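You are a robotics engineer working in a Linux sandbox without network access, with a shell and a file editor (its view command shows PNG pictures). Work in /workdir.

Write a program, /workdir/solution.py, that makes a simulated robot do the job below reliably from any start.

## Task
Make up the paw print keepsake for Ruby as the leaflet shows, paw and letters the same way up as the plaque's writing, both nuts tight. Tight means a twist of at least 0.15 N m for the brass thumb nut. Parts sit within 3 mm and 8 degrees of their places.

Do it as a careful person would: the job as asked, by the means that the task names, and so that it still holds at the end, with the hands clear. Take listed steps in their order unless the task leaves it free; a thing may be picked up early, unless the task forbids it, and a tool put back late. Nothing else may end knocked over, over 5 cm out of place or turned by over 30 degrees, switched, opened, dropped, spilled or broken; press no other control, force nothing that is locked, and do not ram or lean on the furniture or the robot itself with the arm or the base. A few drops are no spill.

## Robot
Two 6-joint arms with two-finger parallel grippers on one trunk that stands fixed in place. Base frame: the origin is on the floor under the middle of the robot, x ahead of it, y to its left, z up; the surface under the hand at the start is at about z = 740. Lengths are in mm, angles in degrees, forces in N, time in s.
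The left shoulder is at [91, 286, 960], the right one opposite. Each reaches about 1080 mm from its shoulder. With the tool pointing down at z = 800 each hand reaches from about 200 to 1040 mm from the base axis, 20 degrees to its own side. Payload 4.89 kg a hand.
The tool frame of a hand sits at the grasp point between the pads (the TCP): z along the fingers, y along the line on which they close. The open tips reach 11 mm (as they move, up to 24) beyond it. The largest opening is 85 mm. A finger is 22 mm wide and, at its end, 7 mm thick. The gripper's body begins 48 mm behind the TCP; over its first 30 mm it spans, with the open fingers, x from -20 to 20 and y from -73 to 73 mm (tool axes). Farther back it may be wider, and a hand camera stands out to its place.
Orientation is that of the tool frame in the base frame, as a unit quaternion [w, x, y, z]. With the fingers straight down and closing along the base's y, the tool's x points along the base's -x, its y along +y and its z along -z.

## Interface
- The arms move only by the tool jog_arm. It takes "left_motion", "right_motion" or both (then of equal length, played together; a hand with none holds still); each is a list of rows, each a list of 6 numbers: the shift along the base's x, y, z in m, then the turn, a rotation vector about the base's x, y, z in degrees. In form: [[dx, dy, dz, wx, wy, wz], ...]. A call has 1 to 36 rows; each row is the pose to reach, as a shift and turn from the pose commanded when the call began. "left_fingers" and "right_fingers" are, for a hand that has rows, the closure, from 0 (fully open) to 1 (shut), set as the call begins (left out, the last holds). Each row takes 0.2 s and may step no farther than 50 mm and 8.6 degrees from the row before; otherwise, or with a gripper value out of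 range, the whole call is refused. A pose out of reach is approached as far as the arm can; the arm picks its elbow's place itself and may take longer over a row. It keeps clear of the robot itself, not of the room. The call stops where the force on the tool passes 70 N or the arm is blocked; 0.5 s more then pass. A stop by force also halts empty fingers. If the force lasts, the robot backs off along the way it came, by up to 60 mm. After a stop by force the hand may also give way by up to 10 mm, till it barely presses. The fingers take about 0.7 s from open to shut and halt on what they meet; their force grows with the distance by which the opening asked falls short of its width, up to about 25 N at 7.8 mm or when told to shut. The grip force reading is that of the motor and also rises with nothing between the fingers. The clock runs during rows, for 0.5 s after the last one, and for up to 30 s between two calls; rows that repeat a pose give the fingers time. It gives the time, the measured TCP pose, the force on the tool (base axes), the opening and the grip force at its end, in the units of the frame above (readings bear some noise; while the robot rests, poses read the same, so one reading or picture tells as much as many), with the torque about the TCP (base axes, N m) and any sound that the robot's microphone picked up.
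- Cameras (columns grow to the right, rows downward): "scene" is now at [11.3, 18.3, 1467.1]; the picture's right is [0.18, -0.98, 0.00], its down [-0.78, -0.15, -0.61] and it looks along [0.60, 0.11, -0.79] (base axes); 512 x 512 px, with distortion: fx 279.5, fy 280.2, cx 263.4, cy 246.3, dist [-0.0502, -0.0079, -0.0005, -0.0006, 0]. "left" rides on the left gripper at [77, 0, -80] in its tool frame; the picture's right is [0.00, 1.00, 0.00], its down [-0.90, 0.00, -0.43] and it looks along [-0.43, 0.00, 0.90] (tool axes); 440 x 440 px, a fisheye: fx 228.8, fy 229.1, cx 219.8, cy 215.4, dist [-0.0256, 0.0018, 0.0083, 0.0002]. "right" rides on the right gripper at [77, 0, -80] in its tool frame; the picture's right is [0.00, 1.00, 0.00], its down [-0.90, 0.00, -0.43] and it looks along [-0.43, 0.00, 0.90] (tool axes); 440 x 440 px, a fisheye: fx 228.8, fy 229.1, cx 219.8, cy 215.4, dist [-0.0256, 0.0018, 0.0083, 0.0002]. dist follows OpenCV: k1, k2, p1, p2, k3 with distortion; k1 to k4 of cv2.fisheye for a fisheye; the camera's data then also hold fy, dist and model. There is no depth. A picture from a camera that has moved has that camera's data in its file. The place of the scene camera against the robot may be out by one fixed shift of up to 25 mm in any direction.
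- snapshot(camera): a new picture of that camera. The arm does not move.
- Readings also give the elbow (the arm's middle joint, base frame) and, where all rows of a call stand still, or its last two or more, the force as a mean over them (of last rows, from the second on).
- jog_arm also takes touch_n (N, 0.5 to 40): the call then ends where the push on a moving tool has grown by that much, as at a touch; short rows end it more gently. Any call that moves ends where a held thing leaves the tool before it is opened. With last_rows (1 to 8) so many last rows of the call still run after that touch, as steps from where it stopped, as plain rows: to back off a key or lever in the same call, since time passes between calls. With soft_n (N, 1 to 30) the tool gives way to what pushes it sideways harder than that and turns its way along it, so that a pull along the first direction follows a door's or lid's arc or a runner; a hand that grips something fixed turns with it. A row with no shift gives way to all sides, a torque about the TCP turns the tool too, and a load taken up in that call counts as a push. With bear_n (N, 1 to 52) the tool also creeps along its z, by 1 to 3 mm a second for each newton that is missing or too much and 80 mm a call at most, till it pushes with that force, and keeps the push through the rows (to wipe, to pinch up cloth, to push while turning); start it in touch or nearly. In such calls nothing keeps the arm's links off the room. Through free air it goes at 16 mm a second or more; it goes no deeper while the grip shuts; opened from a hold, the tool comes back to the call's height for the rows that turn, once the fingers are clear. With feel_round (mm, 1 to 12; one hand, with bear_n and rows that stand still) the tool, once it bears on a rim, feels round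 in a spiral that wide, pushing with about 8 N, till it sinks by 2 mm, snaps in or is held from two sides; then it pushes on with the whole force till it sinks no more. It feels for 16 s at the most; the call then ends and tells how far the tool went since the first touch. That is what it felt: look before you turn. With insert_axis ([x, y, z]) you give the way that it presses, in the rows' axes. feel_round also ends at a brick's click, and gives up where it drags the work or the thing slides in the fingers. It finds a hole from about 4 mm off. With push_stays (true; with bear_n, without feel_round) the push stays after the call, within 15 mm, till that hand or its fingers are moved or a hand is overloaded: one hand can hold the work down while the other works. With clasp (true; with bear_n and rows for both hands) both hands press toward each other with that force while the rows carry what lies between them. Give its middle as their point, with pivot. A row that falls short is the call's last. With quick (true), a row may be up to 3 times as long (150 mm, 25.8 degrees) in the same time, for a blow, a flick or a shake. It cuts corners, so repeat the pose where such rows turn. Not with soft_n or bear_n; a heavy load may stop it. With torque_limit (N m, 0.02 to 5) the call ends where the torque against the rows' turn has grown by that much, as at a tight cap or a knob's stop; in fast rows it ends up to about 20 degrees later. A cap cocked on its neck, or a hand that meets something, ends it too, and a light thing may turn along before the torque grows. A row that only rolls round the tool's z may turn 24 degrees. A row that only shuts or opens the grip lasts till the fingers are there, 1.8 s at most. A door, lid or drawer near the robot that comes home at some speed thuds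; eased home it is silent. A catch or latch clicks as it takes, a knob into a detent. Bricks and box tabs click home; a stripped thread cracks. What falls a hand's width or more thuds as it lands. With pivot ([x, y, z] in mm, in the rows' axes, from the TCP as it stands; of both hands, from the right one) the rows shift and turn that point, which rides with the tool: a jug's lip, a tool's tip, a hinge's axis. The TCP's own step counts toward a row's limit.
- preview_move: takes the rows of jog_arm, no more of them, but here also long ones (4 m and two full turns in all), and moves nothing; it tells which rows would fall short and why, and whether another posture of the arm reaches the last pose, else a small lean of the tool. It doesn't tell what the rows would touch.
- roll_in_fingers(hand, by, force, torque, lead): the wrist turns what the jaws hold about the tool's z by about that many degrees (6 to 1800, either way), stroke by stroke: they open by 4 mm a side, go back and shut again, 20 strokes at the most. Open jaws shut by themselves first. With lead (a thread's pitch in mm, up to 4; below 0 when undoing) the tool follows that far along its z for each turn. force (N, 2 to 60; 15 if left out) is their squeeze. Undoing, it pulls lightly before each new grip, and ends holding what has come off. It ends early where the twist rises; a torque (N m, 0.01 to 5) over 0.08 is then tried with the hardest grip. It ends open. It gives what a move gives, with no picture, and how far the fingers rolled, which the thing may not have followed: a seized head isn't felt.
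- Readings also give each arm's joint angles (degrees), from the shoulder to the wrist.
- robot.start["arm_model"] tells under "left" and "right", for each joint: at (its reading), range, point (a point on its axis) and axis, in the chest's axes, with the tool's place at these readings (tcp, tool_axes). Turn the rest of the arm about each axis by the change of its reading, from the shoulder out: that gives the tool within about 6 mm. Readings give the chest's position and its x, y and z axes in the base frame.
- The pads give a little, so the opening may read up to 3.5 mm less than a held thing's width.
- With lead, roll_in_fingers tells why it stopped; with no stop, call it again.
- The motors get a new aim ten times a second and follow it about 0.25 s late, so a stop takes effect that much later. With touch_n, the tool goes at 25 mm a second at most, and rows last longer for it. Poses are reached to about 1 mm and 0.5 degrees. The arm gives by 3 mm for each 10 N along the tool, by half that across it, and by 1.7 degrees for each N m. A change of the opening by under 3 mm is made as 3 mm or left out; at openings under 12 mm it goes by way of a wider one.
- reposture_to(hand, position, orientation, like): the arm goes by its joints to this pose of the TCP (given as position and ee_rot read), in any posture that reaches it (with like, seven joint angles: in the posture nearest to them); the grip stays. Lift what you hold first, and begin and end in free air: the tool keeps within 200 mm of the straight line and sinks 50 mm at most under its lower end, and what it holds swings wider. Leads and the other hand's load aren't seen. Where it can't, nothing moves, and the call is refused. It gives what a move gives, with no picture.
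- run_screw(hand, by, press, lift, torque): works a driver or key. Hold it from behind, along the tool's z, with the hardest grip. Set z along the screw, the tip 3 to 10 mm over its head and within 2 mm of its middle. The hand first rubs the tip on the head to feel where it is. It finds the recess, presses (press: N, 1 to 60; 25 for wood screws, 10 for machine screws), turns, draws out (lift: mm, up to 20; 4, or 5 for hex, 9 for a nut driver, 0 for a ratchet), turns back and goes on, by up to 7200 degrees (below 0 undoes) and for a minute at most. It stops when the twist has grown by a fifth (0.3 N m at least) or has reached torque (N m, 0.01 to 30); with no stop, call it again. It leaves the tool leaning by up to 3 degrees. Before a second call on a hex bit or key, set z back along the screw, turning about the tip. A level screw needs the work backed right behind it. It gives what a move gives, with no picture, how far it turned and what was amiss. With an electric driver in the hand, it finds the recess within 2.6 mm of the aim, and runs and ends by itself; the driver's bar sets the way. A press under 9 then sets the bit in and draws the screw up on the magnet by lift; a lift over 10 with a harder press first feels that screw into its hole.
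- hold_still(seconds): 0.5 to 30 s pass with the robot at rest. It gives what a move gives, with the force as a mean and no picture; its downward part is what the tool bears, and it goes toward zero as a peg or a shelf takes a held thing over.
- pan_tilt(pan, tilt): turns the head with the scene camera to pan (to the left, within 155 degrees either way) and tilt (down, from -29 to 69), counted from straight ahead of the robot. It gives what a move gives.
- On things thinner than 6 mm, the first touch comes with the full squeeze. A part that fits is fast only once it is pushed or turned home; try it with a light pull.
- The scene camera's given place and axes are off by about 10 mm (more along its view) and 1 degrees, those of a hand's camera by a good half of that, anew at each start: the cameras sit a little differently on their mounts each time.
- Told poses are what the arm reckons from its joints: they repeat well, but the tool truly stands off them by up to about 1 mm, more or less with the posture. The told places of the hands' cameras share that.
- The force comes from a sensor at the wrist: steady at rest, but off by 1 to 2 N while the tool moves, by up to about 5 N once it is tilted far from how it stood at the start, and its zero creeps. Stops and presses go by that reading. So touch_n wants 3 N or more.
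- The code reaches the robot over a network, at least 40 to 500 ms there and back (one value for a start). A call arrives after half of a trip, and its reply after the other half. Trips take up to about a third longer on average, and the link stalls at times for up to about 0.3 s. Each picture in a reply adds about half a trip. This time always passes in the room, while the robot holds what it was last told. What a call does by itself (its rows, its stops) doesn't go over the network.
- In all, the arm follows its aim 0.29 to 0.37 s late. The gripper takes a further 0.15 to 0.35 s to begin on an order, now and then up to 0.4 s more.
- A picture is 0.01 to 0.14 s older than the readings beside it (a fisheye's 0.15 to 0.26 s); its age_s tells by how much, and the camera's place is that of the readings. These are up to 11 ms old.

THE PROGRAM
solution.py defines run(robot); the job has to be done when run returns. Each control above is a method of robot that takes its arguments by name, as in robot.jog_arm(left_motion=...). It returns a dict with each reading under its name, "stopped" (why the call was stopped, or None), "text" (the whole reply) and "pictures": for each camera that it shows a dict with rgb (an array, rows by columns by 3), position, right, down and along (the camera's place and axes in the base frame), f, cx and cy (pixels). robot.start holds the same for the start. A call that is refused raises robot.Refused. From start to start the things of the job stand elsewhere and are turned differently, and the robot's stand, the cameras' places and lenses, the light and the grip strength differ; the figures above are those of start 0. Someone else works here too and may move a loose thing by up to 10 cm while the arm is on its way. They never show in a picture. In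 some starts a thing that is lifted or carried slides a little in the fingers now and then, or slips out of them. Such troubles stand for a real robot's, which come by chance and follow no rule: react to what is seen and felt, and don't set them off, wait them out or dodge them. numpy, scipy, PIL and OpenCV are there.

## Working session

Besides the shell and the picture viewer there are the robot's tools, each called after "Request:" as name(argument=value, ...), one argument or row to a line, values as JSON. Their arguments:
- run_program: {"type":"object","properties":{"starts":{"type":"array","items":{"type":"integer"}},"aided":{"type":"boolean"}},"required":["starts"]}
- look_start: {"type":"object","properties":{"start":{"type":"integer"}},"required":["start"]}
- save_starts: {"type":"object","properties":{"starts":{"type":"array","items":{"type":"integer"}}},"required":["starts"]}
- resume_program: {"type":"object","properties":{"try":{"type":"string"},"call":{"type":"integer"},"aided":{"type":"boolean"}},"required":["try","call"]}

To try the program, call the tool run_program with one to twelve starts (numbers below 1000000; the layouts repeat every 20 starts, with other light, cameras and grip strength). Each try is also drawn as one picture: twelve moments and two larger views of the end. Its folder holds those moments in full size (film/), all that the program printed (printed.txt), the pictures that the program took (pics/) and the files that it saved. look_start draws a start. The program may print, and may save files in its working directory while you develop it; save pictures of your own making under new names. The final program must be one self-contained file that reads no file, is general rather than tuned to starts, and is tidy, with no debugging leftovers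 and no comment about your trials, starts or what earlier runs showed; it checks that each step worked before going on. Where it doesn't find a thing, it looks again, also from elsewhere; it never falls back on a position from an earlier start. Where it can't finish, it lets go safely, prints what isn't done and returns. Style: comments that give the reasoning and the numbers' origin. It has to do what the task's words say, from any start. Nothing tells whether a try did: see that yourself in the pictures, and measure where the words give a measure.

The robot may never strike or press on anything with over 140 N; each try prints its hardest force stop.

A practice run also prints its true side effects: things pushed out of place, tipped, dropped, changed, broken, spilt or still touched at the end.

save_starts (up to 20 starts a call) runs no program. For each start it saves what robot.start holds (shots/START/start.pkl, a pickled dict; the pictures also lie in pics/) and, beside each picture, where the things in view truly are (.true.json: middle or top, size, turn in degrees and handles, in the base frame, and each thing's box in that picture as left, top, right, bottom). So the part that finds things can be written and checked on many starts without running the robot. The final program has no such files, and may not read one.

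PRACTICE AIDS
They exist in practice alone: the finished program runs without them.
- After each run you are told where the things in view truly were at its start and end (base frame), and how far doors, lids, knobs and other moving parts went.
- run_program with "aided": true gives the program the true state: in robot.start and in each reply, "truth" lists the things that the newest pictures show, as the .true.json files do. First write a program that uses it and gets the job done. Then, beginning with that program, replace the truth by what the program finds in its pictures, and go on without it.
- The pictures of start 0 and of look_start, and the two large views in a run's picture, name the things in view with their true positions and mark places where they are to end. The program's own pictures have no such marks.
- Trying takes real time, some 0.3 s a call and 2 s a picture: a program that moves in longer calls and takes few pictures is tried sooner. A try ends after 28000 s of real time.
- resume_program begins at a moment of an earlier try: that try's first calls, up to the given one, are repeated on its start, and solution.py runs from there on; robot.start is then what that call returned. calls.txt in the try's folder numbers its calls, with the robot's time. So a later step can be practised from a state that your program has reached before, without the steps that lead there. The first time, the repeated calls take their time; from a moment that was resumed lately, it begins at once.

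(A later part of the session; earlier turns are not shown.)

```bash
cd /workdir; cat src/10_geometry.py; cat src/40_parts.py
```

```text
from contextlib import suppress
from itertools import product

import cv2
import numpy as np
from scipy import ndimage
from scipy.optimize import least_squares
from scipy.spatial.transform import Rotation


# ---------------------------------------------------------------------------
# Poses. A pose is [x, y, z, yaw, lean, roll] in mm and degrees. A thing's own
# frame has its origin in the middle of its top face, x along its writing and z
# up. A hand's own frame has its origin at the TCP, x the way its camera looks
# and z up along the wrist; lean swings the fingertips toward that x.
# ---------------------------------------------------------------------------

FLIP = np.diag([-1.0, 1.0, -1.0])  # between the tool's axes and a hand's own


def pose(x, y, z, yaw=0.0, lean=0.0, roll=0.0):
    return np.array([x, y, z, yaw, lean, roll], float)


def axes(p):
    return Rotation.from_euler("ZYX", [p[3], -p[4], p[5]], degrees=True).as_matrix()


def pose_from(position, matrix):
    yaw, pitch, roll = Rotation.from_matrix(matrix).as_euler("ZYX", degrees=True)
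    return pose(*position, yaw, -pitch, roll)


def to_base(p, points):
    return p[:3] + np.asarray(points, float) @ axes(p).T


def to_own(p, points):
    return (np.asarray(points, float) - p[:3]) @ axes(p)


def compose(a, b):
    return pose_from(to_base(a, b[:3]), axes(a) @ axes(b))


def inverse(p):
    return pose_from(to_own(p, np.zeros(3)), axes(p).T)


def raised(p, dz):
    return p + pose(0, 0, dz)


def tilt(p):
    return np.degrees(np.arccos(min(axes(p)[2, 2], 1)))


def wrap(angle, period=360.0):
    return (angle + period / 2) % period - period / 2


def apart(a, b):
    """Level distance between two places."""
    return float(np.hypot(a[0] - b[0], a[1] - b[1]))


def unit(v):
    return v / np.maximum(np.linalg.norm(v, axis=-1, keepdims=True), 1e-9)


def tip_reach(gap):
    """How far the fingertips stand beyond the TCP. They swing on 57 mm links:
    11 mm when open and 24 mm when shut, as the robot's data say."""
    return np.sqrt(57.0 ** 2 - (gap / 2 - 6) ** 2) - 32.4


class Trouble(Exception):
    """A step did not work out; the text says which."""


# ---------------------------------------------------------------------------
# The parts. Sizes and prints are in mm, measured like the plaque's.
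# ---------------------------------------------------------------------------

TRAY_FLOOR = 4.0  # above the table
RAILS = 14.0  # the same for the two rails on which the pane lies in its tray
PANE_TOP = 24.0  # above the plaque: a spacer and the pane


def drawn(outlines, half, cell):
    """A print as a picture: 1 on the ink. Outlines within others are holes."""
    size = 2 * round(half / cell) + 1
    canvas = np.zeros((size * 5, size * 5), np.uint8)
    cv2.fillPoly(canvas, [np.round(np.array(o) * 5 / cell + size * 2.5 - 0.5).astype(np.int32) for o in outlines], 255)
    return cv2.GaussianBlur(cv2.resize(canvas, (size, size), interpolation=cv2.INTER_AREA) / np.float32(255), (0, 0), 1)


def match_prints(view, places, pattern, cell, slack):
    """Shift (by up to `slack` mm) and turn a print's picture till it fits best round
    each of the places. Gives the poses where it correlates by 0.7 or more."""
    half = len(pattern) // 2 * cell + slack
    size, found = 2 * round(half / cell) + 1, []
    for place in places:
        grey, best = light(Plan(view, pose(*place), (1.42 * half,) * 2, cell).rgb), (0.7, [])
        for yaw in range(0, 360, 6):
            turn = cv2.getRotationMatrix2D((len(grey) // 2,) * 2, yaw, 1)
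            turn[:, 2] -= len(grey) // 2 - size // 2
            scores = cv2.matchTemplate(cv2.warpAffine(grey, turn, (size, size)), pattern, cv2.TM_CCOEFF_NORMED)
            _, score, _, spot = cv2.minMaxLoc(scores)
            if score > best[0]:
                best = (score, [compose(pose(*place, yaw), pose(*(np.array(spot) - len(scores) // 2) * cell, 0))])
        found += best[1]
    return found


def skyline(eye, points, normals, height, *how):
    """An upright body's edge against what lies behind it: its top where the wall
    is turned away from the eye, its foot where the wall shows."""
    shows = facing(eye, points, normals) > 0
    return Edges(points - np.outer(shows, [0, 0, height]), normals, *how)


class Part:
    """What all parts share. A kind of part gives its `shape` for fit() and its
    `guesses` in a plan; the figures below are those of a part that goes in a pocket."""

    norm = 2  # of its footprint: 2 for a disc, infinity for a square
    symmetry = 360.0  # the turn after which it looks the same; 0 if it is round
    entry, rest = 0.0, -POCKET_DEPTH  # its foot above the plaque: meeting its seat, and seated
    perches = (rest, 0.0)  # the same where it may come to lie on the plaque
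    floors = (TRAY_FLOOR,)  # its foot above the table elsewhere, to within 5 mm
    turns = (0, 90, 30, 120, 60, 150)  # of the jaws against it, the best first
    tilts = ()  # the figures of its tilt, if a print on it shows that
    asides = (0.0,)  # how far behind its middle the fingers may take it, the best first
    grip_z = 9.0  # the fingertips above its foot
    give = 3.5  # how much less than its width the opening may read
    guides = (-12.0, 12.0)  # the places along its x that have to meet the seat
    cell = 1.0  # a plan's mm a pixel
    sure, fair = 0.6, 0.38  # the share of its edges that must fit: anywhere, and where it is known to be
    blur = 0.6  # mm by which two sightings of it in the fingers may differ without a slide
    sink = 2.5  # a hand that stops more than this above the seat has not got it in
    droop = 0.0  # how much lower than its grip it may hang after a slide

    def fit(self, views, at, more=(), reaches=(4, 2, 1.5)):
        """Fit its place, its turn if it shows one, and `more` figures of its pose."""
        return fit(views, self.shape, at, ((0, 1, 3) if self.symmetry else (0, 1)) + more, reaches)

    def locate(self, views, at):
        """Its exact pose from a view from straight above and one from the side, which
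        together give its height too. After a fall it may lie on something, raised and tilted."""
        at = self.fit(views[:1], pose(*at[:4]), (), (10, 5, 2))[0]
        best = self.confirm(views, self.fit(views, at, (2,), (8, 4, 2))[0])
        if self.tilts and best[1] < 0.8:
            slopes = ((0, 0), (20, 0), (-20, 0), (0, 20), (0, -20))
            starts = [raised(at, dz) + pose(0, 0, 0, 0, *slope) for dz in (0, 12) for slope in slopes]
            askew = max((self.fit(views, start, (2, *self.tilts), (10, 6, 3, 1.5)) for start in starts), key=lambda f: f[1])
            if askew[1] > best[1] + 0.15:
                return askew
        return best

    def confirm(self, views, at):
        """Fit each view by itself, as the arm's figures for them may differ by a mm.
        Gives the pose in the last view and the worse share."""
        fits = [self.fit([view], at, (), (3, 1.5)) for view in views]
        return fits[-1][0], min(share for _, share in fits)

    def follow(self, view, at):
        """Its pose in the fingers or in its seat, near `at`; None if it does not show
        there. Shadows and neighbours spoil more of its edges than in the open."""
        at, share = self.fit([view], at)
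        dbg('follow', self.key, share)  # dev
        return at if share > self.fair else None

    def toppled(self):
        """The same part as it shows on its side, if it can lie so."""
        return None

    def hides(self, eye, points):
        """Which points its body hides from the eye, all in its own frame. 2 mm are added for blur."""
        hidden = np.zeros(len(points), bool)
        for z in np.linspace(-self.height, 0, 6):
            crossing = points + (eye - points) * ((z - points[:, 2]) / (eye[2] - points[:, 2]))[:, None]
            hidden |= np.linalg.norm(crossing[:, :2], self.norm, axis=1) < self.width / 2 + 2
        return hidden & (points[:, 2] < -3)

    def sightings(self, view, around, half, floor):
        """Poses of such parts lying at the height `floor`, the surest first."""
        plan = Plan(view, pose(*around[:2], floor + self.height), (half, half), self.cell)
        fits = [self.fit([view], at, self.tilts, (6, 4, 3, 1.5)) for at in self.guesses(view, plan)]
        return [at for at, share in sorted(fits, key=lambda f: -f[1]) if share > self.sure]


class Block(Part):
    """A letter block. Its print gives both its place and which way is up."""

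    width, height, norm = 24.0, 19.5, np.inf
    turns, asides, tilts = (0, 90), (0.0, 10.0, -10.0), (4, 5)
    # Limits of tint() on its paint, with room for a camera's colour cast.
    PAINT = {"R": ((0.65, -0.3), (2.5, 0.5)), "U": ((0.05, 0.75), (0.42, 3.0)),
             "B": ((-1.6, 0.25), (-0.3, 1.3)), "Y": ((-1.3, -1.2), (-0.15, -0.25))}
    # Outer edges run counter-clockwise, holes clockwise.
    LETTERS = {
        "R": [[(-7.8, -8.7), (-4.1, -8.7), (-4.1, -2.2), (0, -2.2), (4, -8.7), (8.1, -8.7), (3.8, -1.7),
               (6.5, 0.5), (7.3, 3), (7, 5.7), (5, 8), (2, 8.8), (-7.8, 8.8)],
              [(-4.1, 0.9), (-4.1, 5.7), (1.8, 5.7), (3.5, 4.4), (3.5, 2.3), (1.8, 1)]],
        "U": [[(-7.6, 8.6), (-7.6, -3), (-6.4, -6.2), (-3.6, -8), (-0.3, -8.4), (3.1, -7.9), (5.8, -6), (7, -3),
               (7, 8.6), (3.7, 8.6), (3.6, -2.8), (2.3, -5), (-0.3, -5.8), (-2.9, -5.1), (-4.2, -2.8), (-4.3, 8.6)]],
        "B": [[(-7.8, -8.7), (2.2, -8.7), (5.4, -7.8), (7.5, -5.3), (7.5, -2.4), (6.3, -0.6), (4.4, 0.4),
               (6.2, 2.1), (6.6, 4.9), (5.2, 7.6), (1.6, 8.8), (-7.8, 8.8)],
              [(-4.1, 1.7), (-4.1, 5.9), (1.1, 5.9), (2.7, 4.7), (2.7, 3), (1.1, 1.8)],
              [(-4.1, -5.8), (-4.1, -1.1), (1.9, -1.2), (3.7, -2.6), (3.6, -4.5), (1.9, -5.7)]],
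        "Y": [[(-2.2, -8.7), (1.6, -8.7), (1.6, -1.6), (7.8, 8.7), (3.8, 8.7), (-0.3, 1.7), (-4.4, 8.7),
               (-8.4, 8.7), (-2.2, -1.6)]]}

    def __init__(self, letter):
        self.key, self.name = letter, f"letter {letter}"
        ink = -1 if letter == "U" else 1  # the U is dark, the others are white
        self.pattern = ink * drawn(self.LETTERS[letter], 10.5, 0.5)
        points, normals = (np.concatenate(c) for c in zip(*(polygon(o, 1.2, 0.6) for o in self.LETTERS[letter])))
        self.print = Edges(points, normals, lambda rgb: ink * light(rgb) / light(rgb).mean(1, keepdims=True), 0.08)

    def shape(self, eye):
        return [self.print]

    def painted(self, plan):
        """The middles of the patches that have its colour."""
        low, high = self.PAINT[self.key]
        colour = tint(cv2.GaussianBlur(plan.rgb, (0, 0), 0.8))
        return [plan.middle(p) for p in plan.patches(np.all((colour > low) & (colour < high), -1), 60, 2000)]

    def guesses(self, view, plan):
        return match_prints(view, self.painted(plan), self.pattern, 0.5, 16)

    def toppled(self):
        return ToppledBlock(self.key)


def paintiness(rgb):
    """How much there is of the colour at the start of each line, less any shade of that at its end."""
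    inside, outside = unit(rgb[:, :4].mean(1)), unit(rgb[:, -4:].mean(1))
    paint = inside - outside * (inside * outside).sum(1, keepdims=True)
    return (rgb * paint[:, None]).sum(-1) / light(rgb).mean(1, keepdims=True)


class ToppledBlock(Block):
    """A letter block on its side, its print toward +x or -x. Without the raised print
    it is 18 mm deep; its rounded edges take up to 0.5 mm off the outline."""

    height, symmetry, tilts, perches = Block.width, 180.0, (), (0.0,)
    sure, fair, give = 0.45, 0.35, 9.0  # the jaws may have to take it by its depth

    def shape(self, eye):
        return [skyline(eye, *rectangle(8.9, 11.9, 1.5, 2, -0.5), self.height - 1.5, paintiness, 0.02)]

    def guesses(self, view, plan):
        # Its walls show too, so a patch's middle is the place at half its height.
        places = [p + (p - view.eye) * [1, 1, 0] * self.height / 2 / (view.eye[2] - p[2]) for p in self.painted(plan)]
        return [max((self.fit([view], pose(*place, yaw), (), (6, 3, 1.5)) for yaw in range(0, 180, 30)), key=lambda f: f[1])[0]
                for place in places]

    def faces_camera(self, view, at):
        """Whether its upper face is the wall toward the camera. With the print, a wall's
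        brightness spreads by 0.4; without, by 0.1."""
        y, z = np.mgrid[-8:9, -20:-3]
        x = np.sign(to_own(at, view.eye)[0]) * Block.height / 2 + 0 * y
        uneven = np.log(light(view.sample(view.project(to_base(at, np.dstack([x, y, z]))))) + 8).std()
        dbg('uneven', uneven)  # dev
        return uneven > 0.28


class Paw(Part):
    """The paw cast: a cream disc with five brown pads, the toes toward its +y."""

    key, name = "paw", "paw cast"
    width, height, guides, tilts = 56.0, 17.0, (0.0,), (4, 5)
    # Middle and half sizes of each pad; they are ovals with squarish shoulders.
    PADS = [(0, -7.8, 10.1, 8.4), (-14.25, 3.35, 3.9, 5), (14.25, 3.35, 3.9, 5), (-5.35, 12.1, 4, 5.3), (5.35, 12.1, 4, 5.3)]

    def __init__(self):
        oval = ring(1, count=20)[0][:, :2]
        oval /= (np.abs(oval) ** 2.4).sum(1, keepdims=True) ** (1 / 2.4)
        pads = [oval * (a, b) + (x, y) for x, y, a, b in self.PADS]
        self.pattern = -drawn(pads, 20, 0.8)
        self.pads = [np.concatenate(c) for c in zip(*(polygon(o[::-1], 3) for o in pads))]

    def shape(self, eye):
        rim, outward = ring(27.95, z=-1.5, count=90)  # the lower edge of its chamfer
        points, normals = self.pads
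        # The pads are sunk, so only the near side of each has a clean edge.
        return [Edges(rim, outward, shade, 0.04),
                Edges(points, normals, shade, 0.08).only(facing(eye, points, normals) < 0.05)]

    def guesses(self, view, plan):
        colour = tint(cv2.GaussianBlur(plan.rgb, (0, 0), 0.8))
        brown = (colour[..., 0] > 0.3) & (colour[..., 1] > 0.1) & (colour[..., 1] < 0.65)
        return match_prints(view, [plan.middle(p) for p in plan.patches(brown, 80, 450)], self.pattern, 0.8, 13)


class Spacer(Part):
    """A metal sleeve. Its top mirrors the room, from white to dark grey, but is
    always even and brighter than the bore."""

    key, name = "spacer", "spacer"
    width, height, symmetry, guides = 16.0, 16.0, 0.0, (0.0,)
    entry, rest, perches, grip_z = STUD_HEIGHT, 0.0, (0.0,), 4.0
    sure, fair = 0.72, 0.45  # the hole of an R or a paw's toe fits about half of its edges

    def shape(self, eye):
        bore, outward = ring(3.3, count=24)
        return [Edges(bore, -outward, shade, 0.06),
                Edges(*ring(8.05, count=40), lambda rgb: -np.abs(shade(rgb) - 1), 0.03)]

    def guesses(self, view, plan):
        grey = np.log(light(plan.rgb) + 8)
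        reach = round(8 / plan.cell)
        radius = np.hypot(*np.mgrid[-reach:reach + 1, -reach:reach + 1]) * plan.cell

        def mean(image, mask):
            return cv2.filter2D(image, -1, (mask / mask.sum()).astype(np.float32))

        face = (radius > 4.4) & (radius < 6.9)
        level = mean(grey, face)
        uneven = np.sqrt(np.maximum(mean(grey ** 2, face) - level ** 2, 0))
        score = (level - mean(grey, radius < 2.3)) / (uneven + 0.05)
        score *= plan.seen & (np.abs(mean(tint(plan.rgb).sum(-1), face)) < 0.4)
        peaks = (score > 2.5) & (score == ndimage.maximum_filter(score, reach))
        return [pose(*plan.place(column, row)) for row, column in np.argwhere(peaks)]

    def toppled(self):
        return ToppledSpacer()


class ToppledSpacer(Spacer):
    """A spacer on its side, along x. It shows as a white stripe between grey flanks. Its
    height does not show, so the fingertips go to where they pass its axis on tray and table alike."""

    symmetry, turns, asides, floors, grip_z = 180.0, (0, 90), (0.0, 7.0, -7.0), (0.0,), 5.5

    def sightings(self, view, around, half, floor):
        plan = Plan(view, pose(*around[:2], floor + self.height), (half, half), 1.25)
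        white = np.log(plan.rgb[..., 2] + 8)  # table and oak have least of blue

        def score(along, across):
            halves = [(np.abs(along - x) < 2) & (np.abs(across) < 2.5) for x in (-5, 5)]
            around = [(np.abs(along - x) < 2) & (np.abs(across) < 2.5) for x in (-11, 11)]
            around += [(np.abs(along) < 7) & (np.abs(across - y) < 1.5) for y in (-7, 7)]
            return np.min([plan.mean(white, m) for m in halves], 0) - np.max([plan.mean(white, m) for m in around], 0)

        def likely(at):
            """It is grey all over, about as bright as the table, and the same all along."""
            rgb = Plan(view, at, (6, 6), 1).rgb
            stripes = light(rgb).mean(1)
            self.scores.append(np.round([np.abs(tint(rgb.mean(1))).max(), stripes.max() / table, stripes.var() / light(rgb).var()], 2))  # dev
            return np.abs(tint(rgb.mean(1))).max() < 0.3 and stripes.max() > 0.7 * table and stripes.var() > 0.8 * light(rgb).var()

        table = np.percentile(light(view.rgb), 85)
        self.scores = []  # dev
        self.peaks = plan.peaks(14, score, 0.12)  # dev
        self.steps = plan.scores  # dev
        return [at for at in self.peaks if likely(at)]  # dev
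        return [at for at in plan.peaks(14, score, 0.12) if likely(at)]

    def locate(self, views, at):
        found = self.sightings(views[0], at, 25, at[2] - self.height)
        return (found[0], 1.0) if found else (at, 0.0)

    def faces_camera(self, view, at):
        return True  # either end may be its upper one


def brassiness(rgb):
    """Lack of blue. Brass has next to none, even in its dark reflections."""
    return np.minimum((0.8 * rgb[..., 1] - rgb[..., 2]) / light(rgb).mean(1, keepdims=True), 0.3)


class Nut(Part):
    """A brass cap nut: a 3 mm boss, then twelve flats, 26 mm across and 9 high, then
    a low dome. Its `height` and its frame's origin are those of the flats' upper rim."""

    key, name = "nut", "thumb nut"
    width, height, symmetry, guides = 26.0, 12.0, 0.0, (0.0,)
    entry, rest, grip_z = STUD_HEIGHT, STUD_HEIGHT - 3.3, 3.0  # its thread begins 3.3 mm in
    perches = (PANE_TOP,)
    sure, fair = 0.25, 0.22  # a lit rim is white; a bare stud fits 0.15 at the most
    blur, sink = 2.0, 1.6

    def shape(self, eye):
        return [skyline(eye, *ring(13.3, count=60), 9, brassiness, 0.06)]

    def locate(self, views, at):
        """From the side it seems 2 mm higher than touch shows it to be."""
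        at, share = super().locate(views, at)
        return raised(at, -2), share

    def guesses(self, view, plan):
        colour = tint(cv2.GaussianBlur(plan.rgb, (0, 0), 0.8))
        brass = ndimage.binary_fill_holes((colour[..., 1] > 0.7) & (colour[..., 0] > 0.1) & (colour[..., 0] < 0.6))
        return [self.fit([view], pose(*plan.middle(p)), (), (12,))[0] for p in plan.patches(brass, 250, 1200)]


def greenness(rgb):
    """Green over red, and 0.4 of green over blue: with that, table and tray come out alike."""
    return rgb @ [-1, 1.4, -0.4] / light(rgb).mean(1, keepdims=True)


class Pane(Part):
    """The acrylic pane. It lays a pale blue-green over what is behind it, but for a
    7 mm hole for each stud."""

    key, name = "pane", "pane"
    width, height, symmetry, guides, turns = 58.0, 8.0, 180.0, STUD_X, (0,)
    entry, rest, perches, floors = STUD_HEIGHT, Spacer.height, (Spacer.height,), (RAILS, 0.0)
    asides, grip_z = (30.0, 5.0, -20.0), -1.0  # with the first, the camera looks straight down on one hole
    cell, sure, fair = 3.0, 0.4, 0.26
    droop = 25.0  # its far end, if it turns by 9 degrees between the pads

    def shape(self, eye):
        return [skyline(eye, *rectangle(128, 29, 3, 8), self.height, greenness, 0.012, 7)]

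    def locate(self, views, at):
        """Its ends are easily mistaken for the tray's rim, so the nearer hole tells how it lies lengthwise."""
        hole = min((compose(at, pose(x, 0, -self.height / 2)) for x in STUD_X), key=lambda p: apart(p, views[1].eye))
        plan = Plan(views[1], hole, (40, 12), 0.5)
        haze = ndimage.uniform_filter(plan.rgb @ [-1.0, 1.0, 1.0], 8)
        around = np.min([np.roll(haze, step, axis) for step in (-15, 15) for axis in (0, 1)], 0)
        score = np.where(plan.seen & (np.abs(plan.x) < 32) & (np.abs(plan.y) < 4), around - haze, -np.inf)
        row, column = np.unravel_index(score.argmax(), score.shape)
        return self.confirm(views, self.fit(views, at + pose(*(plan.place(column, row) - hole[:3])), (2,))[0])

    def follow(self, view, at):
        """Over the bright plaque its outline is clear and long enough to give height and tilt as well.
        A wide search finds it after a slide, a narrow one is safe from the writing beneath it."""
        fits = [fit_long(view, self.shape, at, (0, 1, 2, 3, 4), reaches) for reaches in ((3, 1.5), (10, 5, 3, 1.5))]
        at, share = max(fits, key=lambda f: f[1])
        dbg('follow', self.key, share)  # dev
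        return at if share > 0.6 else None

    def hides(self, eye, points):
        return np.zeros(len(points), bool)

    def guesses(self, view, plan):
        green = ndimage.median_filter(tint(plan.rgb) @ [-1, 0.4], 13)  # 39 mm: the nuts beside it drop out
        green[green < -0.3] = 0  # the red floor would make the table beside it seem green

        def score(along, across):
            inside, *sides = [(np.abs(along) < 127) & (np.abs(across - y) < half) for y, half in ((0, 27), (-38, 5), (38, 5))]
            beside = np.maximum(*(plan.mean(green, side) for side in sides))
            return (plan.total(green, inside) - beside * plan.total(1, inside)) / inside.sum()

        places = plan.peaks(135, score, 0.025)  # half of what a dull camera shows
        return [self.fit([view], at, (), (14,))[0] for at in places[:1]]
```

```bash
cd /workdir; ls runs | tail -30; cat dev/exp_bare.py; for d in runs/04[3-8]*; do echo == $d; grep -E "twist|STATE|WORK|screw" $d/dbg.txt | cut -c1-210 | head -${N:-0}; done
```

```text
038_start331
038_start333
039_start340
039_start345
039_start347
039_start348
039_start349
039_start350
039_start352
039_start353
039_start354
039_start355
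039_start356
039_start357
040_start349
041_start349
041_start5003
041_start5004
042_start349
042_start353
042_start360
042_start5004
042_start5006
042_start5017
043_start360
044_start349
045_start349
046_start349
047_start349
048_start353


def nut_state(job, hand, x):
    hand.look(); tr = LOG[-1]['truth']
    p = [t for t in tr if 'plaque' in t['name']][0]
    seat = job.on_plaque(x, 30)
    ns = [t for t in tr if 'thumb' in t['name']]
    t = min(ns, key=lambda t: apart(t['centre'], seat))
    return t['yaw'] - p['yaw'], t['foot_top_z'], t['centre'], p['yaw']

def gather(self):
    self.insist(self.left, self.survey); self.insist(self.left, self.bring_plaque); self.park(self.left)
    self.insist(self.right, self.calibrate)
    hand, helper, nut, x = self.right, self.left, Nut(), STUD_X[1]
    self.pick(hand, nut)
    if not any(self.insert(hand, x) for _ in range(3)): raise Trouble('no')
    dbg('STATE', *nut_state(self, hand, x))
    hand.part = None
    low = pose(*compose(hand.pose, hand.held)[:2], PLAQUE_Z + PANE_TOP + 3 + tip_reach(nut.width), hand.aim[3])
    hand.screw(hand.aim, 180, 0.1); dbg('STATE', *nut_state(self, hand, x))
    for by in (720, 720, 360):
        hand.set_gap(nut.width + 15)
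        hand.screw(low, by, 0.1); dbg('STATE', *nut_state(self, hand, x))
    hand.move(low); hand.rise(CLEAR_Z + 40); self.park(hand)
    self.come_over(helper, lambda: self.on_plaque(0, 100, helper.yaw + 90))
    wall, middle = PLAQUE_HALF[1] - SQUARE_HALF, (PLAQUE_HALF[1] + SQUARE_HALF) / 2
    g = compose(self.plaque, pose(POCKET_X['R'], middle, tip_reach(wall) - 5, 0))
    helper.set_gap(wall + 10); helper.travel(raised(g, 20)); helper.lower(g[2]); helper.set_gap(0)
    grip = pose(*low[:3], hand.yaw + 30)
    hand.set_gap(nut.width + 16); hand.travel(raised(grip, 35), CLEAR_Z + 40); hand.move(raised(grip, 14), 20); hand.lower(grip[2])
    for k in range(12):
        hand.twist(grip, nut.width); dbg('STATE', *nut_state(self, hand, x))
Job.run = gather
== runs/043_start360
== runs/044_start349
== runs/045_start349
== runs/046_start349
== runs/047_start349
== runs/048_start353
```

```bash
cd /workdir; for d in runs/043* runs/044* runs/045* runs/048*; do echo == $d; grep -E "twist|STATE|WORK|screw" $d/dbg.txt | cut -c1-190 | head -44; done
```

```text
== runs/043_start360
[160 #22 c72] STATE 180.0 [790.0, 804.0] [561.0, -45.0, 797.0] -90.0
[180 #22 c74] screw 180 0.1 [-0.75 -0.25 -0.06  0.19  0.04 -0.33] 180.0 41.3 None
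[180 #23 c75] STATE 0.0 [789.0, 804.0] [560.0, -44.0, 797.0] -90.0
[234 #23 c78] screw 720 0.1 [ 0.02 -0.49 -0.69 -0.21  0.97 -0.48] 720.0 40.9 None
[234 #24 c79] STATE 3.0 [787.0, 802.0] [561.0, -43.0, 795.0] -92.0
[291 #24 c82] screw 720 0.1 [ 1.06 -0.37 -1.31 -0.38 -0.24  0.24] 720.0 40.9 None
[291 #25 c83] STATE 6.0 [785.0, 800.0] [562.0, -43.0, 793.0] -94.0
[323 #25 c86] screw 360 0.1 [ 0.24 -0.07 -1.7  -0.22  0.32 -0.16] 360.0 40.9 None
[323 #26 c87] STATE 7.0 [784.0, 799.0] [561.0, -43.0, 792.0] -95.0
[402 #29 c127] twist [2, 1, 2, 1, 2, 4, 2, 0, 1, 2, 2, 2, 0, 3, 2, 2, 2, 1] 0.0
[402 #30 c128] STATE -84.0 [784.0, 799.0] [562.0, -43.0, 791.0] -94.0
[435 #30 c149] twist [2, 2, 3, 2, 3, 2, 2, 2, 4, 3, 4, 2, 2, 5, 8, 12, 17, 9] -0.01
[435 #31 c150] STATE 192.0 [784.0, 798.0] [562.0, -43.0, 791.0] -95.0
[468 #31 c171] twist [0, 16, 19, 19, 32, 24, 20, 12, 0, 16, 32, 20, 18, 11, 2, 20, 34, 23] 0.0
[468 #32 c172] STATE 180.0 [784.0, 798.0] [561.0, -43.0, 791.0] -95.0
[502 #32 c193] twist [21, 13, 5, 17, 35, 20, 19, 13, 3, 20, 32, 21, 19, 10, 2, 18, 34, 24] -0.01
[502 #33 c194] STATE 180.0 [784.0, 798.0] [561.0, -43.0, 791.0] -95.0
[535 #33 c215] twist [10, 11, -1, 16, 34, 20, 17, 8, -1, 16, 22, 21, 15, 10, -4, 17, 31, 22] 0.01
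[535 #34 c216] STATE 180.0 [784.0, 798.0] [561.0, -43.0, 791.0] -95.0
[568 #34 c237] twist [16, 12, 5, 16, 30, 16, 13, 11, 0, 16, 33, 24, 15, 12, 1, 17, 29, 22] 0.0
[568 #35 c238] STATE 180.0 [784.0, 798.0] [561.0, -43.0, 791.0] -95.0
[602 #35 c259] twist [17, 11, 1, 11, 24, 22, 19, 11, 1, 14, 30, 21, 15, 8, -1, 19, 31, 24] 0.01
[602 #36 c260] STATE 180.0 [784.0, 798.0] [561.0, -43.0, 791.0] -95.0
[635 #36 c281] twist [17, 10, 1, 7, 26, 19, 12, 12, 1, 11, 30, 23, 15, 10, -2, 20, 30, 21] 0.01
[635 #37 c282] STATE 180.0 [784.0, 798.0] [561.0, -43.0, 791.0] -95.0
[669 #37 c303] twist [15, 6, 3, 10, 30, 20, 19, 8, 2, 13, 34, 27, 18, 12, 2, 13, 35, 25] -0.01
[669 #38 c304] STATE 180.0 [784.0, 798.0] [561.0, -43.0, 791.0] -95.0
[703 #38 c325] twist [18, 11, 0, 15, 34, 15, 16, 9, 1, 17, 33, 21, 15, 10, 1, 18, 33, 23] 0.01
[703 #39 c326] STATE 180.0 [784.0, 798.0] [561.0, -43.0, 791.0] -95.0
[735 #39 c347] twist [18, 11, 5, 14, 30, 27, 20, 11, 3, 16, 36, 18, 17, 9, 1, 21, 34, 25] -0.01
[735 #40 c348] STATE 180.0 [784.0, 798.0] [561.0, -43.0, 791.0] -95.0
[769 #40 c369] twist [18, 10, 1, 9, 24, 18, 13, 10, 0, 17, 26, 19, 12, 9, 1, 17, 27, 24] 0.01
[769 #41 c370] STATE 180.0 [784.0, 798.0] [561.0, -43.0, 791.0] -95.0
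== runs/044_start349
[1072 #3 c20] WORK left
[1072 #3 c22] STATE [('left', 1, 784.0), ('right', -5, 784.0)] [776.0, 784.0] -94.0
[1098 #3 c43] twist [21, 24, 6, 5, 4, 3, 7, 5, 5, 6, 9, 8, 8, 7, 9, 10, 9, 11] 0.03
[1098 #3 c45] STATE [('left', 90, 784.0), ('right', -5, 784.0)] [776.0, 784.0] -95.0
[1126 #3 c66] twist [9, 9, 10, 9, 12, 11, 11, 11, 13, 14, 14, 18, 16, 14, 15, 15, 18, 19] 0.02
[1126 #3 c68] STATE [('left', 179, 783.0), ('right', -5, 784.0)] [775.0, 784.0] -95.0
[1155 #3 c89] twist [20, 20, 19, 20, 21, 23, 32, 22, 11, 25, 52, 41, 29, 21, 13, 27, 50, 43] 0.02
[1155 #3 c91] STATE [('left', 210, 783.0), ('right', -5, 784.0)] [775.0, 784.0] -95.0
[1184 #3 c112] twist [31, 23, 12, 26, 50, 42, 30, 22, 13, 25, 50, 41, 32, 22, 12, 24, 49, 41] 0.03
[1184 #3 c114] STATE [('left', 210, 783.0), ('right', -5, 784.0)] [775.0, 784.0] -95.0
[1212 #3 c135] twist [32, 22, 14, 26, 52, 43, 33, 22, 13, 25, 50, 44, 34, 23, 13, 25, 52, 41] 0.02
[1212 #3 c137] STATE [('left', 210, 783.0), ('right', -5, 784.0)] [775.0, 784.0] -95.0
[1266 #5 c160] WORK right
[1266 #5 c162] STATE [('left', 210, 784.0), ('right', -5, 784.0)] [776.0, 784.0] -95.0
[1292 #5 c183] twist [0, 16, 23, 19, 11, 18, 24, 27, 17, 23, 28, 27, 15, 22, 14, 2, 27, 20] 0.01
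[1292 #5 c185] STATE [('left', 210, 784.0), ('right', 36, 784.0)] [776.0, 784.0] -96.0
[1321 #5 c206] twist [25, 24, 21, 25, 24, 10, 23, 29, 30, 18, 21, 29, 22, 8, 27, 37, 33, 22] -0.03
[1321 #5 c208] STATE [('left', 209, 784.0), ('right', 59, 784.0)] [776.0, 784.0] -96.0
[1350 #5 c229] twist [25, 26, 16, 15, 23, 25, 21, 25, 22, 25, 15, 21, 24, 21, 19, 25, 17, 22] -0.02
[1350 #5 c231] STATE [('left', 209, 784.0), ('right', 78, 784.0)] [776.0, 784.0] -96.0
[1379 #5 c252] twist [4, 28, 28, 22, 10, 19, 23, 14, 21, 15, 29, 20, 18, 22, 16, 7, 30, 32] 0.0
[1379 #5 c254] STATE [('left', 208, 784.0), ('right', 94, 784.0)] [776.0, 784.0] -96.0
[1408 #5 c275] twist [29, 25, 17, 15, 12, 28, 25, 18, 24, 26, 15, 10, 24, 20, 20, 18, 17, 19] 0.0
[1408 #5 c277] STATE [('left', 207, 784.0), ('right', 106, 784.0)] [776.0, 784.0] -97.0
[1436 #5 c298] twist [15, 29, 34, 28, 27, 27, 21, 17, 25, 34, 31, 21, 25, 18, 20, 19, 32, 28] -0.04
[1436 #5 c300] STATE [('left', 206, 784.0), ('right', 119, 784.0)] [776.0, 784.0] -97.0
== runs/045_start349
[1072 #3 c20] WORK left
[1072 #3 c22] STATE [('left', 1, 784.0), ('right', -5, 784.0)] [776.0, 784.0] -94.0 paw [0.0] [[760.0, 776.0], [760.0, 776.0]]
[1098 #3 c43] twist [14, 25, 3, 6, 3, 6, 5, 7, 6, 7, 7, 7, 8, 7, 10, 10, 8, 10] 0.03
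[1098 #3 c45] STATE [('left', 90, 784.0), ('right', -5, 784.0)] [776.0, 784.0] -95.0 paw [1.0] [[760.0, 776.0], [760.0, 776.0]]
[1152 #5 c68] WORK right
[1152 #5 c70] STATE [('left', 90, 784.0), ('right', -5, 784.0)] [776.0, 784.0] -95.0 paw [1.0] [[760.0, 776.0], [760.0, 776.0]]
[1178 #5 c91] twist [10, 19, 28, 24, 14, 25, 33, 22, 30, 19, 19, 30, 38, 26, 22, 14, 26, 23] -0.02
[1178 #5 c93] STATE [('left', 90, 784.0), ('right', 36, 784.0)] [776.0, 784.0] -96.0 paw [1.0] [[760.0, 776.0], [760.0, 776.0]]
[1208 #5 c114] twist [25, 22, -6, 18, 18, 16, 11, 23, 28, 27, 25, 26, 29, 25, 22, 3, 8, 30] 0.01
[1208 #5 c116] STATE [('left', 89, 784.0), ('right', 68, 784.0)] [776.0, 784.0] -96.0 paw [5.0] [[760.0, 776.0], [760.0, 776.0]]
[1259 #7 c138] WORK left
[1259 #7 c140] STATE [('left', 89, 784.0), ('right', 68, 784.0)] [776.0, 784.0] -96.0 paw [5.0] [[760.0, 776.0], [760.0, 776.0]]
[1285 #7 c161] twist [8, 7, 10, 10, 11, 11, 10, 13, 16, 11, 14, 16, 17, 16, 18, 17, 14, 14] 0.03
[1285 #7 c163] STATE [('left', 178, 783.0), ('right', 68, 784.0)] [775.0, 784.0] -96.0 paw [4.0] [[760.0, 776.0], [759.0, 776.0]]
[1315 #7 c184] twist [26, 24, 22, 21, 22, 25, 36, 26, 15, 22, 48, 44, 36, 25, 17, 20, 48, 45] 0.01
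[1315 #7 c186] STATE [('left', 210, 783.0), ('right', 68, 784.0)] [775.0, 784.0] -96.0 paw [4.0] [[760.0, 776.0], [759.0, 775.0]]
[1370 #9 c209] WORK right
[1370 #9 c211] STATE [('left', 210, 784.0), ('right', 68, 784.0)] [776.0, 784.0] -96.0 paw [4.0] [[760.0, 776.0], [760.0, 776.0]]
[1396 #9 c232] twist [25, 25, 24, 27, 18, 18, 8, 24, 24, 26, 26, 21, 21, 12, 23, 20, 19, 22] 0.0
[1396 #9 c234] STATE [('left', 209, 784.0), ('right', 88, 784.0)] [776.0, 784.0] -98.0 paw [12.0] [[760.0, 776.0], [760.0, 776.0]]
[1425 #9 c255] twist [23, 20, 13, 18, 26, 20, 33, 26, 19, 15, 9, 25, 25, 28, 26, 20, 18, 10] 0.0
[1425 #9 c257] STATE [('left', 208, 784.0), ('right', 100, 784.0)] [776.0, 784.0] -98.0 paw [18.0] [[760.0, 776.0], [760.0, 776.0]]
== runs/048_start353
[1646 #3 c13] STATE press [-11.0, -7.6, 51.7]
[1661 #3 c20] STATE [('left', 2, 784.0), ('right', 39, 783.0)] [775.0, 784.0] -98.0 paw [1.0] [[760.0, 776.0], [760.0, 776.0]]
[1687 #3 c36] twist 1 (0, 0, 0) (0, 0) [0, 0, 0, -1, 0, 0, 0, -1, 19, 15, 11, 6, 1] F [-1.3  2.7  0.9]
[1687 #3 c38] STATE [('left', 43, 784.0), ('right', 39, 783.0)] [775.0, 784.0] -98.0 paw [1.0] [[760.0, 776.0], [760.0, 776.0]]
[1716 #3 c54] twist 1 (0, 0, 0) (0, 0) [-1, 4, 19, 16, 16, 9, 7, -4, 18, 22, 17, 11, 5] F [-2.6  2.2  0.7]
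[1716 #3 c56] STATE [('left', 45, 784.0), ('right', 39, 783.0)] [775.0, 784.0] -98.0 paw [1.0] [[760.0, 776.0], [760.0, 776.0]]
[1745 #3 c72] twist 1 (0, 0, 0) (0, 0) [0, 1, 16, 21, 18, 12, 7, -3, 19, 22, 18, 13, 7] F [-2.3  2.9  0. ]
[1745 #3 c74] STATE [('left', 47, 784.0), ('right', 40, 783.0)] [775.0, 784.0] -97.0 paw [0.0] [[760.0, 776.0], [760.0, 776.0]]
[1774 #3 c90] twist 1 (4, 0, 0) (0, 0) [-3, -3, 13, 16, 13, 8, 6, -3, 15, 17, 17, 14, 12] F [-4.4  2.7 -0.6]
[1774 #3 c92] STATE [('left', 47, 784.0), ('right', 40, 783.0)] [775.0, 784.0] -97.0 paw [0.0] [[760.0, 776.0], [760.0, 776.0]]
[1802 #3 c108] twist 1 (-4, 0, 0) (0, 0) [0, 2, 13, 20, 18, 10, 7, -1, 19, 23, 17, 13, 2] F [0.8 3.2 0.6]
[1802 #3 c110] STATE [('left', 47, 784.0), ('right', 40, 783.0)] [775.0, 784.0] -97.0 paw [0.0] [[760.0, 776.0], [760.0, 776.0]]
[1832 #3 c126] twist 1 (0, 4, 0) (0, 0) [-2, -2, 18, 21, 18, 13, 11, 3, 18, 26, 17, 14, 11] F [ 0.3 -5.   0.1]
[1832 #3 c128] STATE [('left', 47, 784.0), ('right', 39, 783.0)] [775.0, 784.0] -98.0 paw [1.0] [[760.0, 776.0], [760.0, 776.0]]
[1861 #3 c144] twist 1 (0, -4, 0) (0, 0) [0, 0, 15, 23, 16, 14, 9, -1, 14, 22, 14, 11, 6] F [-3.8  7.8  0.2]
[1861 #3 c146] STATE [('left', 47, 784.0), ('right', 39, 783.0)] [775.0, 784.0] -97.0 paw [1.0] [[760.0, 776.0], [760.0, 776.0]]
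[1889 #3 c162] twist 1 (0, 0, 3) (0, 0) [-4, -3, 11, 23, 13, 12, 6, 0, 13, 22, 16, 11, 6] F [-1.3 -0.1 -1.8]
[1889 #3 c164] STATE [('left', 48, 784.0), ('right', 40, 783.0)] [775.0, 784.0] -97.0 paw [1.0] [[760.0, 776.0], [760.0, 776.0]]
[1918 #3 c180] twist 1 (0, 0, -2) (0, 0) [1, -3, 14, 24, 16, 11, 9, 1, 15, 23, 17, 14, 3] F [-1.8  1.3  1.7]
[1918 #3 c182] STATE [('left', 48, 784.0), ('right', 40, 783.0)] [775.0, 784.0] -97.0 paw [1.0] [[760.0, 776.0], [760.0, 776.0]]
[1946 #3 c198] twist 1 (0, 0, 0) (0, 3) [-2, 3, 11, 19, 17, 14, -1, 2, 13, 26, 12, 13, 6] F [-2.   1.9 -0.5]
[1946 #3 c200] STATE [('left', 48, 784.0), ('right', 40, 783.0)] [775.0, 784.0] -97.0 paw [1.0] [[760.0, 776.0], [760.0, 776.0]]
[1975 #3 c216] twist 1 (0, 0, 0) (0, -3) [-4, 3, 6, 22, 17, 12, 6, 0, 12, 22, 8, 13, 6] F [-1.2  1.2  0.7]
[1975 #3 c218] STATE [('left', 49, 784.0), ('right', 40, 783.0)] [775.0, 784.0] -97.0 paw [1.0] [[760.0, 776.0], [760.0, 776.0]]
```

```bash
cd /workdir; for d in runs/046* runs/047* ; do echo == $d; grep -E "twist|STATE|WORK|screw|roll|STOP" $d/dbg.txt | cut -c1-200 | head -60; done; grep -E "screw" runs/042_start349/dbg.txt runs/042_start353/dbg.txt | cut -c1-200; grep -l "force=60\|force': 60\|60.*0.6" dev/*.py; ls -la runs/040* runs/035* | head -40
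```

```text
== runs/046_start349
[1071 #3 c20] WORK right
[1071 #3 c22] STATE [('left', 1, 784.0), ('right', -5, 784.0)] [776.0, 784.0] -94.0 paw [0.0] [[760.0, 776.0], [760.0, 776.0]]
[1097 #3 c43] twist [11, 18, 28, 16, 5, 25, 1, 3, 3, 2, 4, 6, 1, 8, 8, 9, 9, 4] 0.0
[1097 #3 c45] STATE [('left', 1, 784.0), ('right', 69, 784.0)] [776.0, 784.0] -95.0 paw [0.0] [[760.0, 776.0], [760.0, 776.0]]
[1126 #3 c66] twist [7, 5, 7, 8, 9, 8, 9, 8, 9, 10, 9, 9, 11, 12, 12, 20, 15, 11] 0.01
[1126 #3 c68] STATE [('left', 1, 784.0), ('right', 158, 783.0)] [775.0, 784.0] -95.0 paw [0.0] [[760.0, 776.0], [760.0, 776.0]]
[1156 #3 c89] twist [15, 11, 19, 16, 18, 17, 21, 20, 20, 21, 49, 44, 28, 24, 14, 21, 34, 41] -0.01
[1156 #3 c91] STATE [('left', 0, 784.0), ('right', 210, 783.0)] [775.0, 784.0] -96.0 paw [1.0] [[759.0, 775.0], [760.0, 776.0]]
[1206 #5 c115] STATE [('left', 0, 784.0), ('right', 210, 784.0)] [776.0, 784.0] -96.0 paw [1.0] [[760.0, 776.0], [760.0, 776.0]]
[1213 #5 c119] twist fast 22.5 0.25
[1213 #5 c121] STATE [('left', 38, 784.0), ('right', 210, 784.0)] [776.0, 784.0] -96.0 paw [0.0] [[760.0, 776.0], [760.0, 776.0]]
[1223 #5 c125] twist fast 22.5 0.28
[1223 #5 c127] STATE [('left', 60, 784.0), ('right', 210, 784.0)] [776.0, 784.0] -96.0 paw [0.0] [[760.0, 776.0], [760.0, 776.0]]
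[1237 #5 c131] twist fast 5 0.12
[1237 #5 c133] STATE [('left', 76, 784.0), ('right', 209, 784.0)] [776.0, 784.0] -97.0 paw [1.0] [[760.0, 776.0], [760.0, 776.0]]
[1250 #5 c137] twist fast 5 0.3
[1250 #5 c139] STATE [('left', 93, 784.0), ('right', 209, 784.0)] [776.0, 784.0] -97.0 paw [1.0] [[760.0, 776.0], [760.0, 776.0]]
[1289 #5 c141] STOP roll_in_fingers the grip shut on nothing
[1289 #5 c141] screw 197.0 the grip shut on nothing
[1289 #5 c143] STATE [] [776.0, 784.0] -101.0 paw [2.0] [[760.0, 776.0], [760.0, 776.0]]
[1294 #5 c145] STOP roll_in_fingers the jaws are shut, and hold nothing
[1294 #5 c145] screw 0.0 the jaws are shut, and hold nothing
[1294 #5 c147] STATE [] [776.0, 784.0] -101.0 paw [2.0] []
== runs/047_start349
[1071 #3 c20] WORK right
[1071 #3 c22] STATE [('left', 1, 784.0), ('right', -5, 784.0)] [776.0, 784.0] -94.0 paw [0.0] [[760.0, 776.0], [760.0, 776.0]]
[1097 #3 c43] twist [9, 21, 26, 19, 4, 22, 2, 1, 2, -2, 4, 7, 3, 5, 2, 6, 6, 6] 0.01
[1097 #3 c45] STATE [('left', 0, 784.0), ('right', 69, 784.0)] [776.0, 784.0] -95.0 paw [0.0] [[760.0, 776.0], [760.0, 776.0]]
[1147 #5 c69] STATE [('left', 0, 784.0), ('right', 69, 784.0)] [776.0, 784.0] -95.0 paw [1.0] [[760.0, 776.0], [760.0, 776.0]]
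[1164 #5 c76] STATE press [-10.7, -7.9, 49.2]
[1164 #5 c78] STATE [('left', 0, 784.0), ('right', 69, 784.0)] [776.0, 784.0] -95.0 paw [1.0] [[760.0, 776.0], [760.0, 776.0]]
[1190 #5 c99] twist [3, 2, 3, 0, 1, 2, 3, 14, 5, 3, 4, 4, 4, 27, 28, 19, 8, 18] 0.03
[1190 #5 c101] STATE [('left', 71, 784.0), ('right', 69, 784.0)] [776.0, 784.0] -95.0 paw [1.0] [[760.0, 776.0], [760.0, 776.0]]
[1190 #5 c101] STATE press [-6.3, -3.2, 47.7]
[1220 #5 c122] twist [2, 4, 4, 4, 9, 7, 9, 9, 8, 39, 39, 33, 19, 11, 10, 27, 10, 11] 0.04
[1220 #5 c124] STATE [('left', 127, 784.0), ('right', 69, 784.0)] [776.0, 784.0] -95.0 paw [1.0] [[760.0, 776.0], [760.0, 776.0]]
[1220 #5 c124] STATE press [-5.0, -0.1, 49.0]
[1222 #5 c127] STATE [('left', 127, 784.0), ('right', 69, 784.0)] [776.0, 784.0] -95.0 paw [1.0] [[760.0, 776.0], [760.0, 776.0]]
[1277 #7 c150] WORK right
[1277 #7 c152] STATE [('left', 127, 784.0), ('right', 69, 784.0)] [776.0, 784.0] -95.0 paw [1.0] [[760.0, 776.0], [760.0, 776.0]]
[1306 #7 c173] untwist [-4, -4, -4, -5, -4, -14, -27, -21, -28, -22, -19, -24, -18, -11, -19, -22, -23, -19]
[1306 #7 c175] STATE [('left', 127, 784.0), ('right', 13, 784.0)] [776.0, 784.0] -95.0 paw [-1.0] [[760.0, 776.0], [760.0, 776.0]]
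[1334 #7 c196] untwist [-17, -12, -1, -5, -1, -3, -3, -4, -2, -2, -1, -3, -3, -1, -1, 0, -1, -2]
[1334 #7 c198] STATE [('left', 126, 784.0), ('right', -78, 784.0)] [776.0, 784.0] -95.0 paw [-1.0] [[760.0, 776.0], [760.0, 776.0]]
[1386 #9 c220] WORK left
[1386 #9 c222] STATE [('left', 126, 784.0), ('right', -78, 784.0)] [776.0, 784.0] -95.0 paw [-1.0] [[760.0, 776.0], [760.0, 776.0]]
[1414 #9 c243] twist [17, 16, 15, 15, 18, 20, 16, 18, 19, 19, 19, 20, 18, 21, 23, 17, 49, 43] 0.02
[1414 #9 c245] STATE [('left', 210, 783.0), ('right', -77, 784.0)] [775.0, 784.0] -95.0 paw [-1.0] [[760.0, 776.0], [759.0, 775.0]]
[1442 #9 c266] twist [32, 24, 13, 22, 50, 43, 34, 23, 14, 26, 50, 43, 34, 25, 15, 21, 50, 42] 0.02
[1442 #9 c268] STATE [('left', 210, 783.0), ('right', -78, 784.0)] [775.0, 784.0] -96.0 paw [-1.0] [[760.0, 776.0], [759.0, 775.0]]
[1496 #11 c291] WORK right
[1496 #11 c293] STATE [('left', 210, 784.0), ('right', -78, 784.0)] [776.0, 784.0] -96.0 paw [-1.0] [[760.0, 776.0], [760.0, 776.0]]
[1522 #11 c314] twist [5, 4, 3, 4, 4, 1, 4, 3, 4, 3, 2, 2, 3, 3, 7, 10, 15, 28] -0.01
[1522 #11 c316] STATE [('left', 210, 784.0), ('right', 9, 784.0)] [776.0, 784.0] -96.0 paw [-1.0] [[760.0, 776.0], [760.0, 776.0]]
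[1552 #11 c337] twist [23, 26, 25, 26, 29, 19, 30, 29, 21, 3, 26, 21, 27, 29, 20, 23, 5, 13] -0.01
[1552 #11 c339] STATE [('left', 209, 784.0), ('right', 44, 784.0)] [776.0, 784.0] -97.0 paw [4.0] [[760.0, 776.0], [760.0, 776.0]]
runs/042_start349/dbg.txt:[615 #81 c337] screw 180 0.1 [  -0.2     0.27   -0.41 -180.25   -0.01    0.24] 180.0 40.7 None
runs/042_start349/dbg.txt:[668 #81 c341] screw 720 0.1 [   0.33   -0.06   -1.03 -179.6     0.81   -0.  ] 720.0 40.5 None
runs/042_start349/dbg.txt:[722 #81 c345] screw 720 0.1 [   0.23   -0.96   -1.93 -180.09    0.97   -0.16] 720.0 40.7 None
runs/042_start349/dbg.txt:[772 #81 c349] screw 720 0.1 [  -0.57   -0.96   -1.43 -127.69   -0.07   -0.15] 503.0 40.7 the twist at the wrist rose to the torque asked for
runs/042_start349/dbg.txt:[856 #92 c389] screw 180 0.1 [0.33 0.2  1.22 0.33 0.07 0.41] 180.0 40.7 None
runs/042_start349/dbg.txt:[912 #92 c392] screw 720 0.1 [-0.68  0.46 -1.95  0.41 -0.43  0.55] 720.0 40.5 None
runs/042_start349/dbg.txt:[968 #92 c395] screw 720 0.1 [-0.18 -1.14 -2.15  0.57 -0.74  0.22] 720.0 40.5 None
runs/042_start349/dbg.txt:[1019 #92 c398] screw 720 0.1 [ 0.02 -0.44 -1.45 50.96 -0.04 -0.51] 513.0 40.5 the twist at the wrist rose to the torque asked for
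runs/042_start353/dbg.txt:[700 #78 c322] screw 180 0.1 [   0.68   -0.79   -0.49 -179.9    -0.39    0.58] 180.0 40.4 None
runs/042_start353/dbg.txt:[752 #78 c326] screw 720 0.1 [  -0.22   -0.88   -1.61 -180.31    0.32    0.16] 720.0 39.1 None
runs/042_start353/dbg.txt:[805 #78 c330] screw 720 0.1 [  -1.92   -0.18   -0.91 -179.74   -0.32    0.49] 720.0 40.4 None
runs/042_start353/dbg.txt:[854 #78 c334] screw 720 0.1 [  -0.12    0.22   -1.71 -121.66    0.68   -0.29] 507.0 40.4 the twist at the wrist rose to the torque asked for
runs/042_start353/dbg.txt:[961 #89 c379] screw 180 0.1 [-0.5  -1.4   0.   -0.16  0.06  0.41] 180.0 40.8 None
runs/042_start353/dbg.txt:[1016 #89 c382] screw 720 0.1 [-0.64  1.38 -0.93 -0.32 -0.18  0.31] 720.0 39.1 None
runs/042_start353/dbg.txt:[1070 #89 c385] screw 720 0.1 [-0.44 -0.92 -2.73  0.41 -0.74  0.21] 720.0 39.1 None
runs/042_start353/dbg.txt:[1120 #89 c388] screw 720 0.1 [-0.84 -0.62  0.47 57.93 -0.33  0.25] 527.0 39.6 the twist at the wrist rose to the torque asked for
dev/e4.py
runs/035_start223:
total 884
drwxr-xr-x   4 agent agent   4096 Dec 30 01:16 .
drwxr-xr-x 125 agent agent   4096 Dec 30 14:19 ..
-rw-r--r--   1 agent agent   1902 Jan  1  1970 calls.txt
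-rw-r--r--   1 agent agent     66 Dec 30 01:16 dbg.txt
drwxr-xr-x   2 agent agent   4096 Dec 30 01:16 film
-rw-r--r--   1 agent agent 797955 Jan  1  1970 film.png
-rw-r--r--   1 agent agent   4744 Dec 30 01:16 log.pkl
drwxr-xr-x   2 agent agent   4096 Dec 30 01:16 pics
-rw-r--r--   1 agent agent    277 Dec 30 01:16 printed.txt
-rw-r--r--   1 agent agent  68221 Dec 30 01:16 solution.py

runs/040_start349:
total 1152
drwxr-xr-x   4 agent agent    4096 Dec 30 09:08 .
drwxr-xr-x 125 agent agent    4096 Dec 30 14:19 ..
-rw-r--r--   1 agent agent     598 Jan  1  1970 calls.txt
-rw-r--r--   1 agent agent    1052 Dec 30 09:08 dbg.txt
drwxr-xr-x   2 agent agent    4096 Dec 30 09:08 film
-rw-r--r--   1 agent agent 1065373 Jan  1  1970 film.png
drwxr-xr-x   2 agent agent    4096 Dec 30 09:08 pics
-rw-r--r--   1 agent agent     968 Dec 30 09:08 printed.txt
-rw-r--r--   1 agent agent   78644 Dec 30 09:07 solution.py
```

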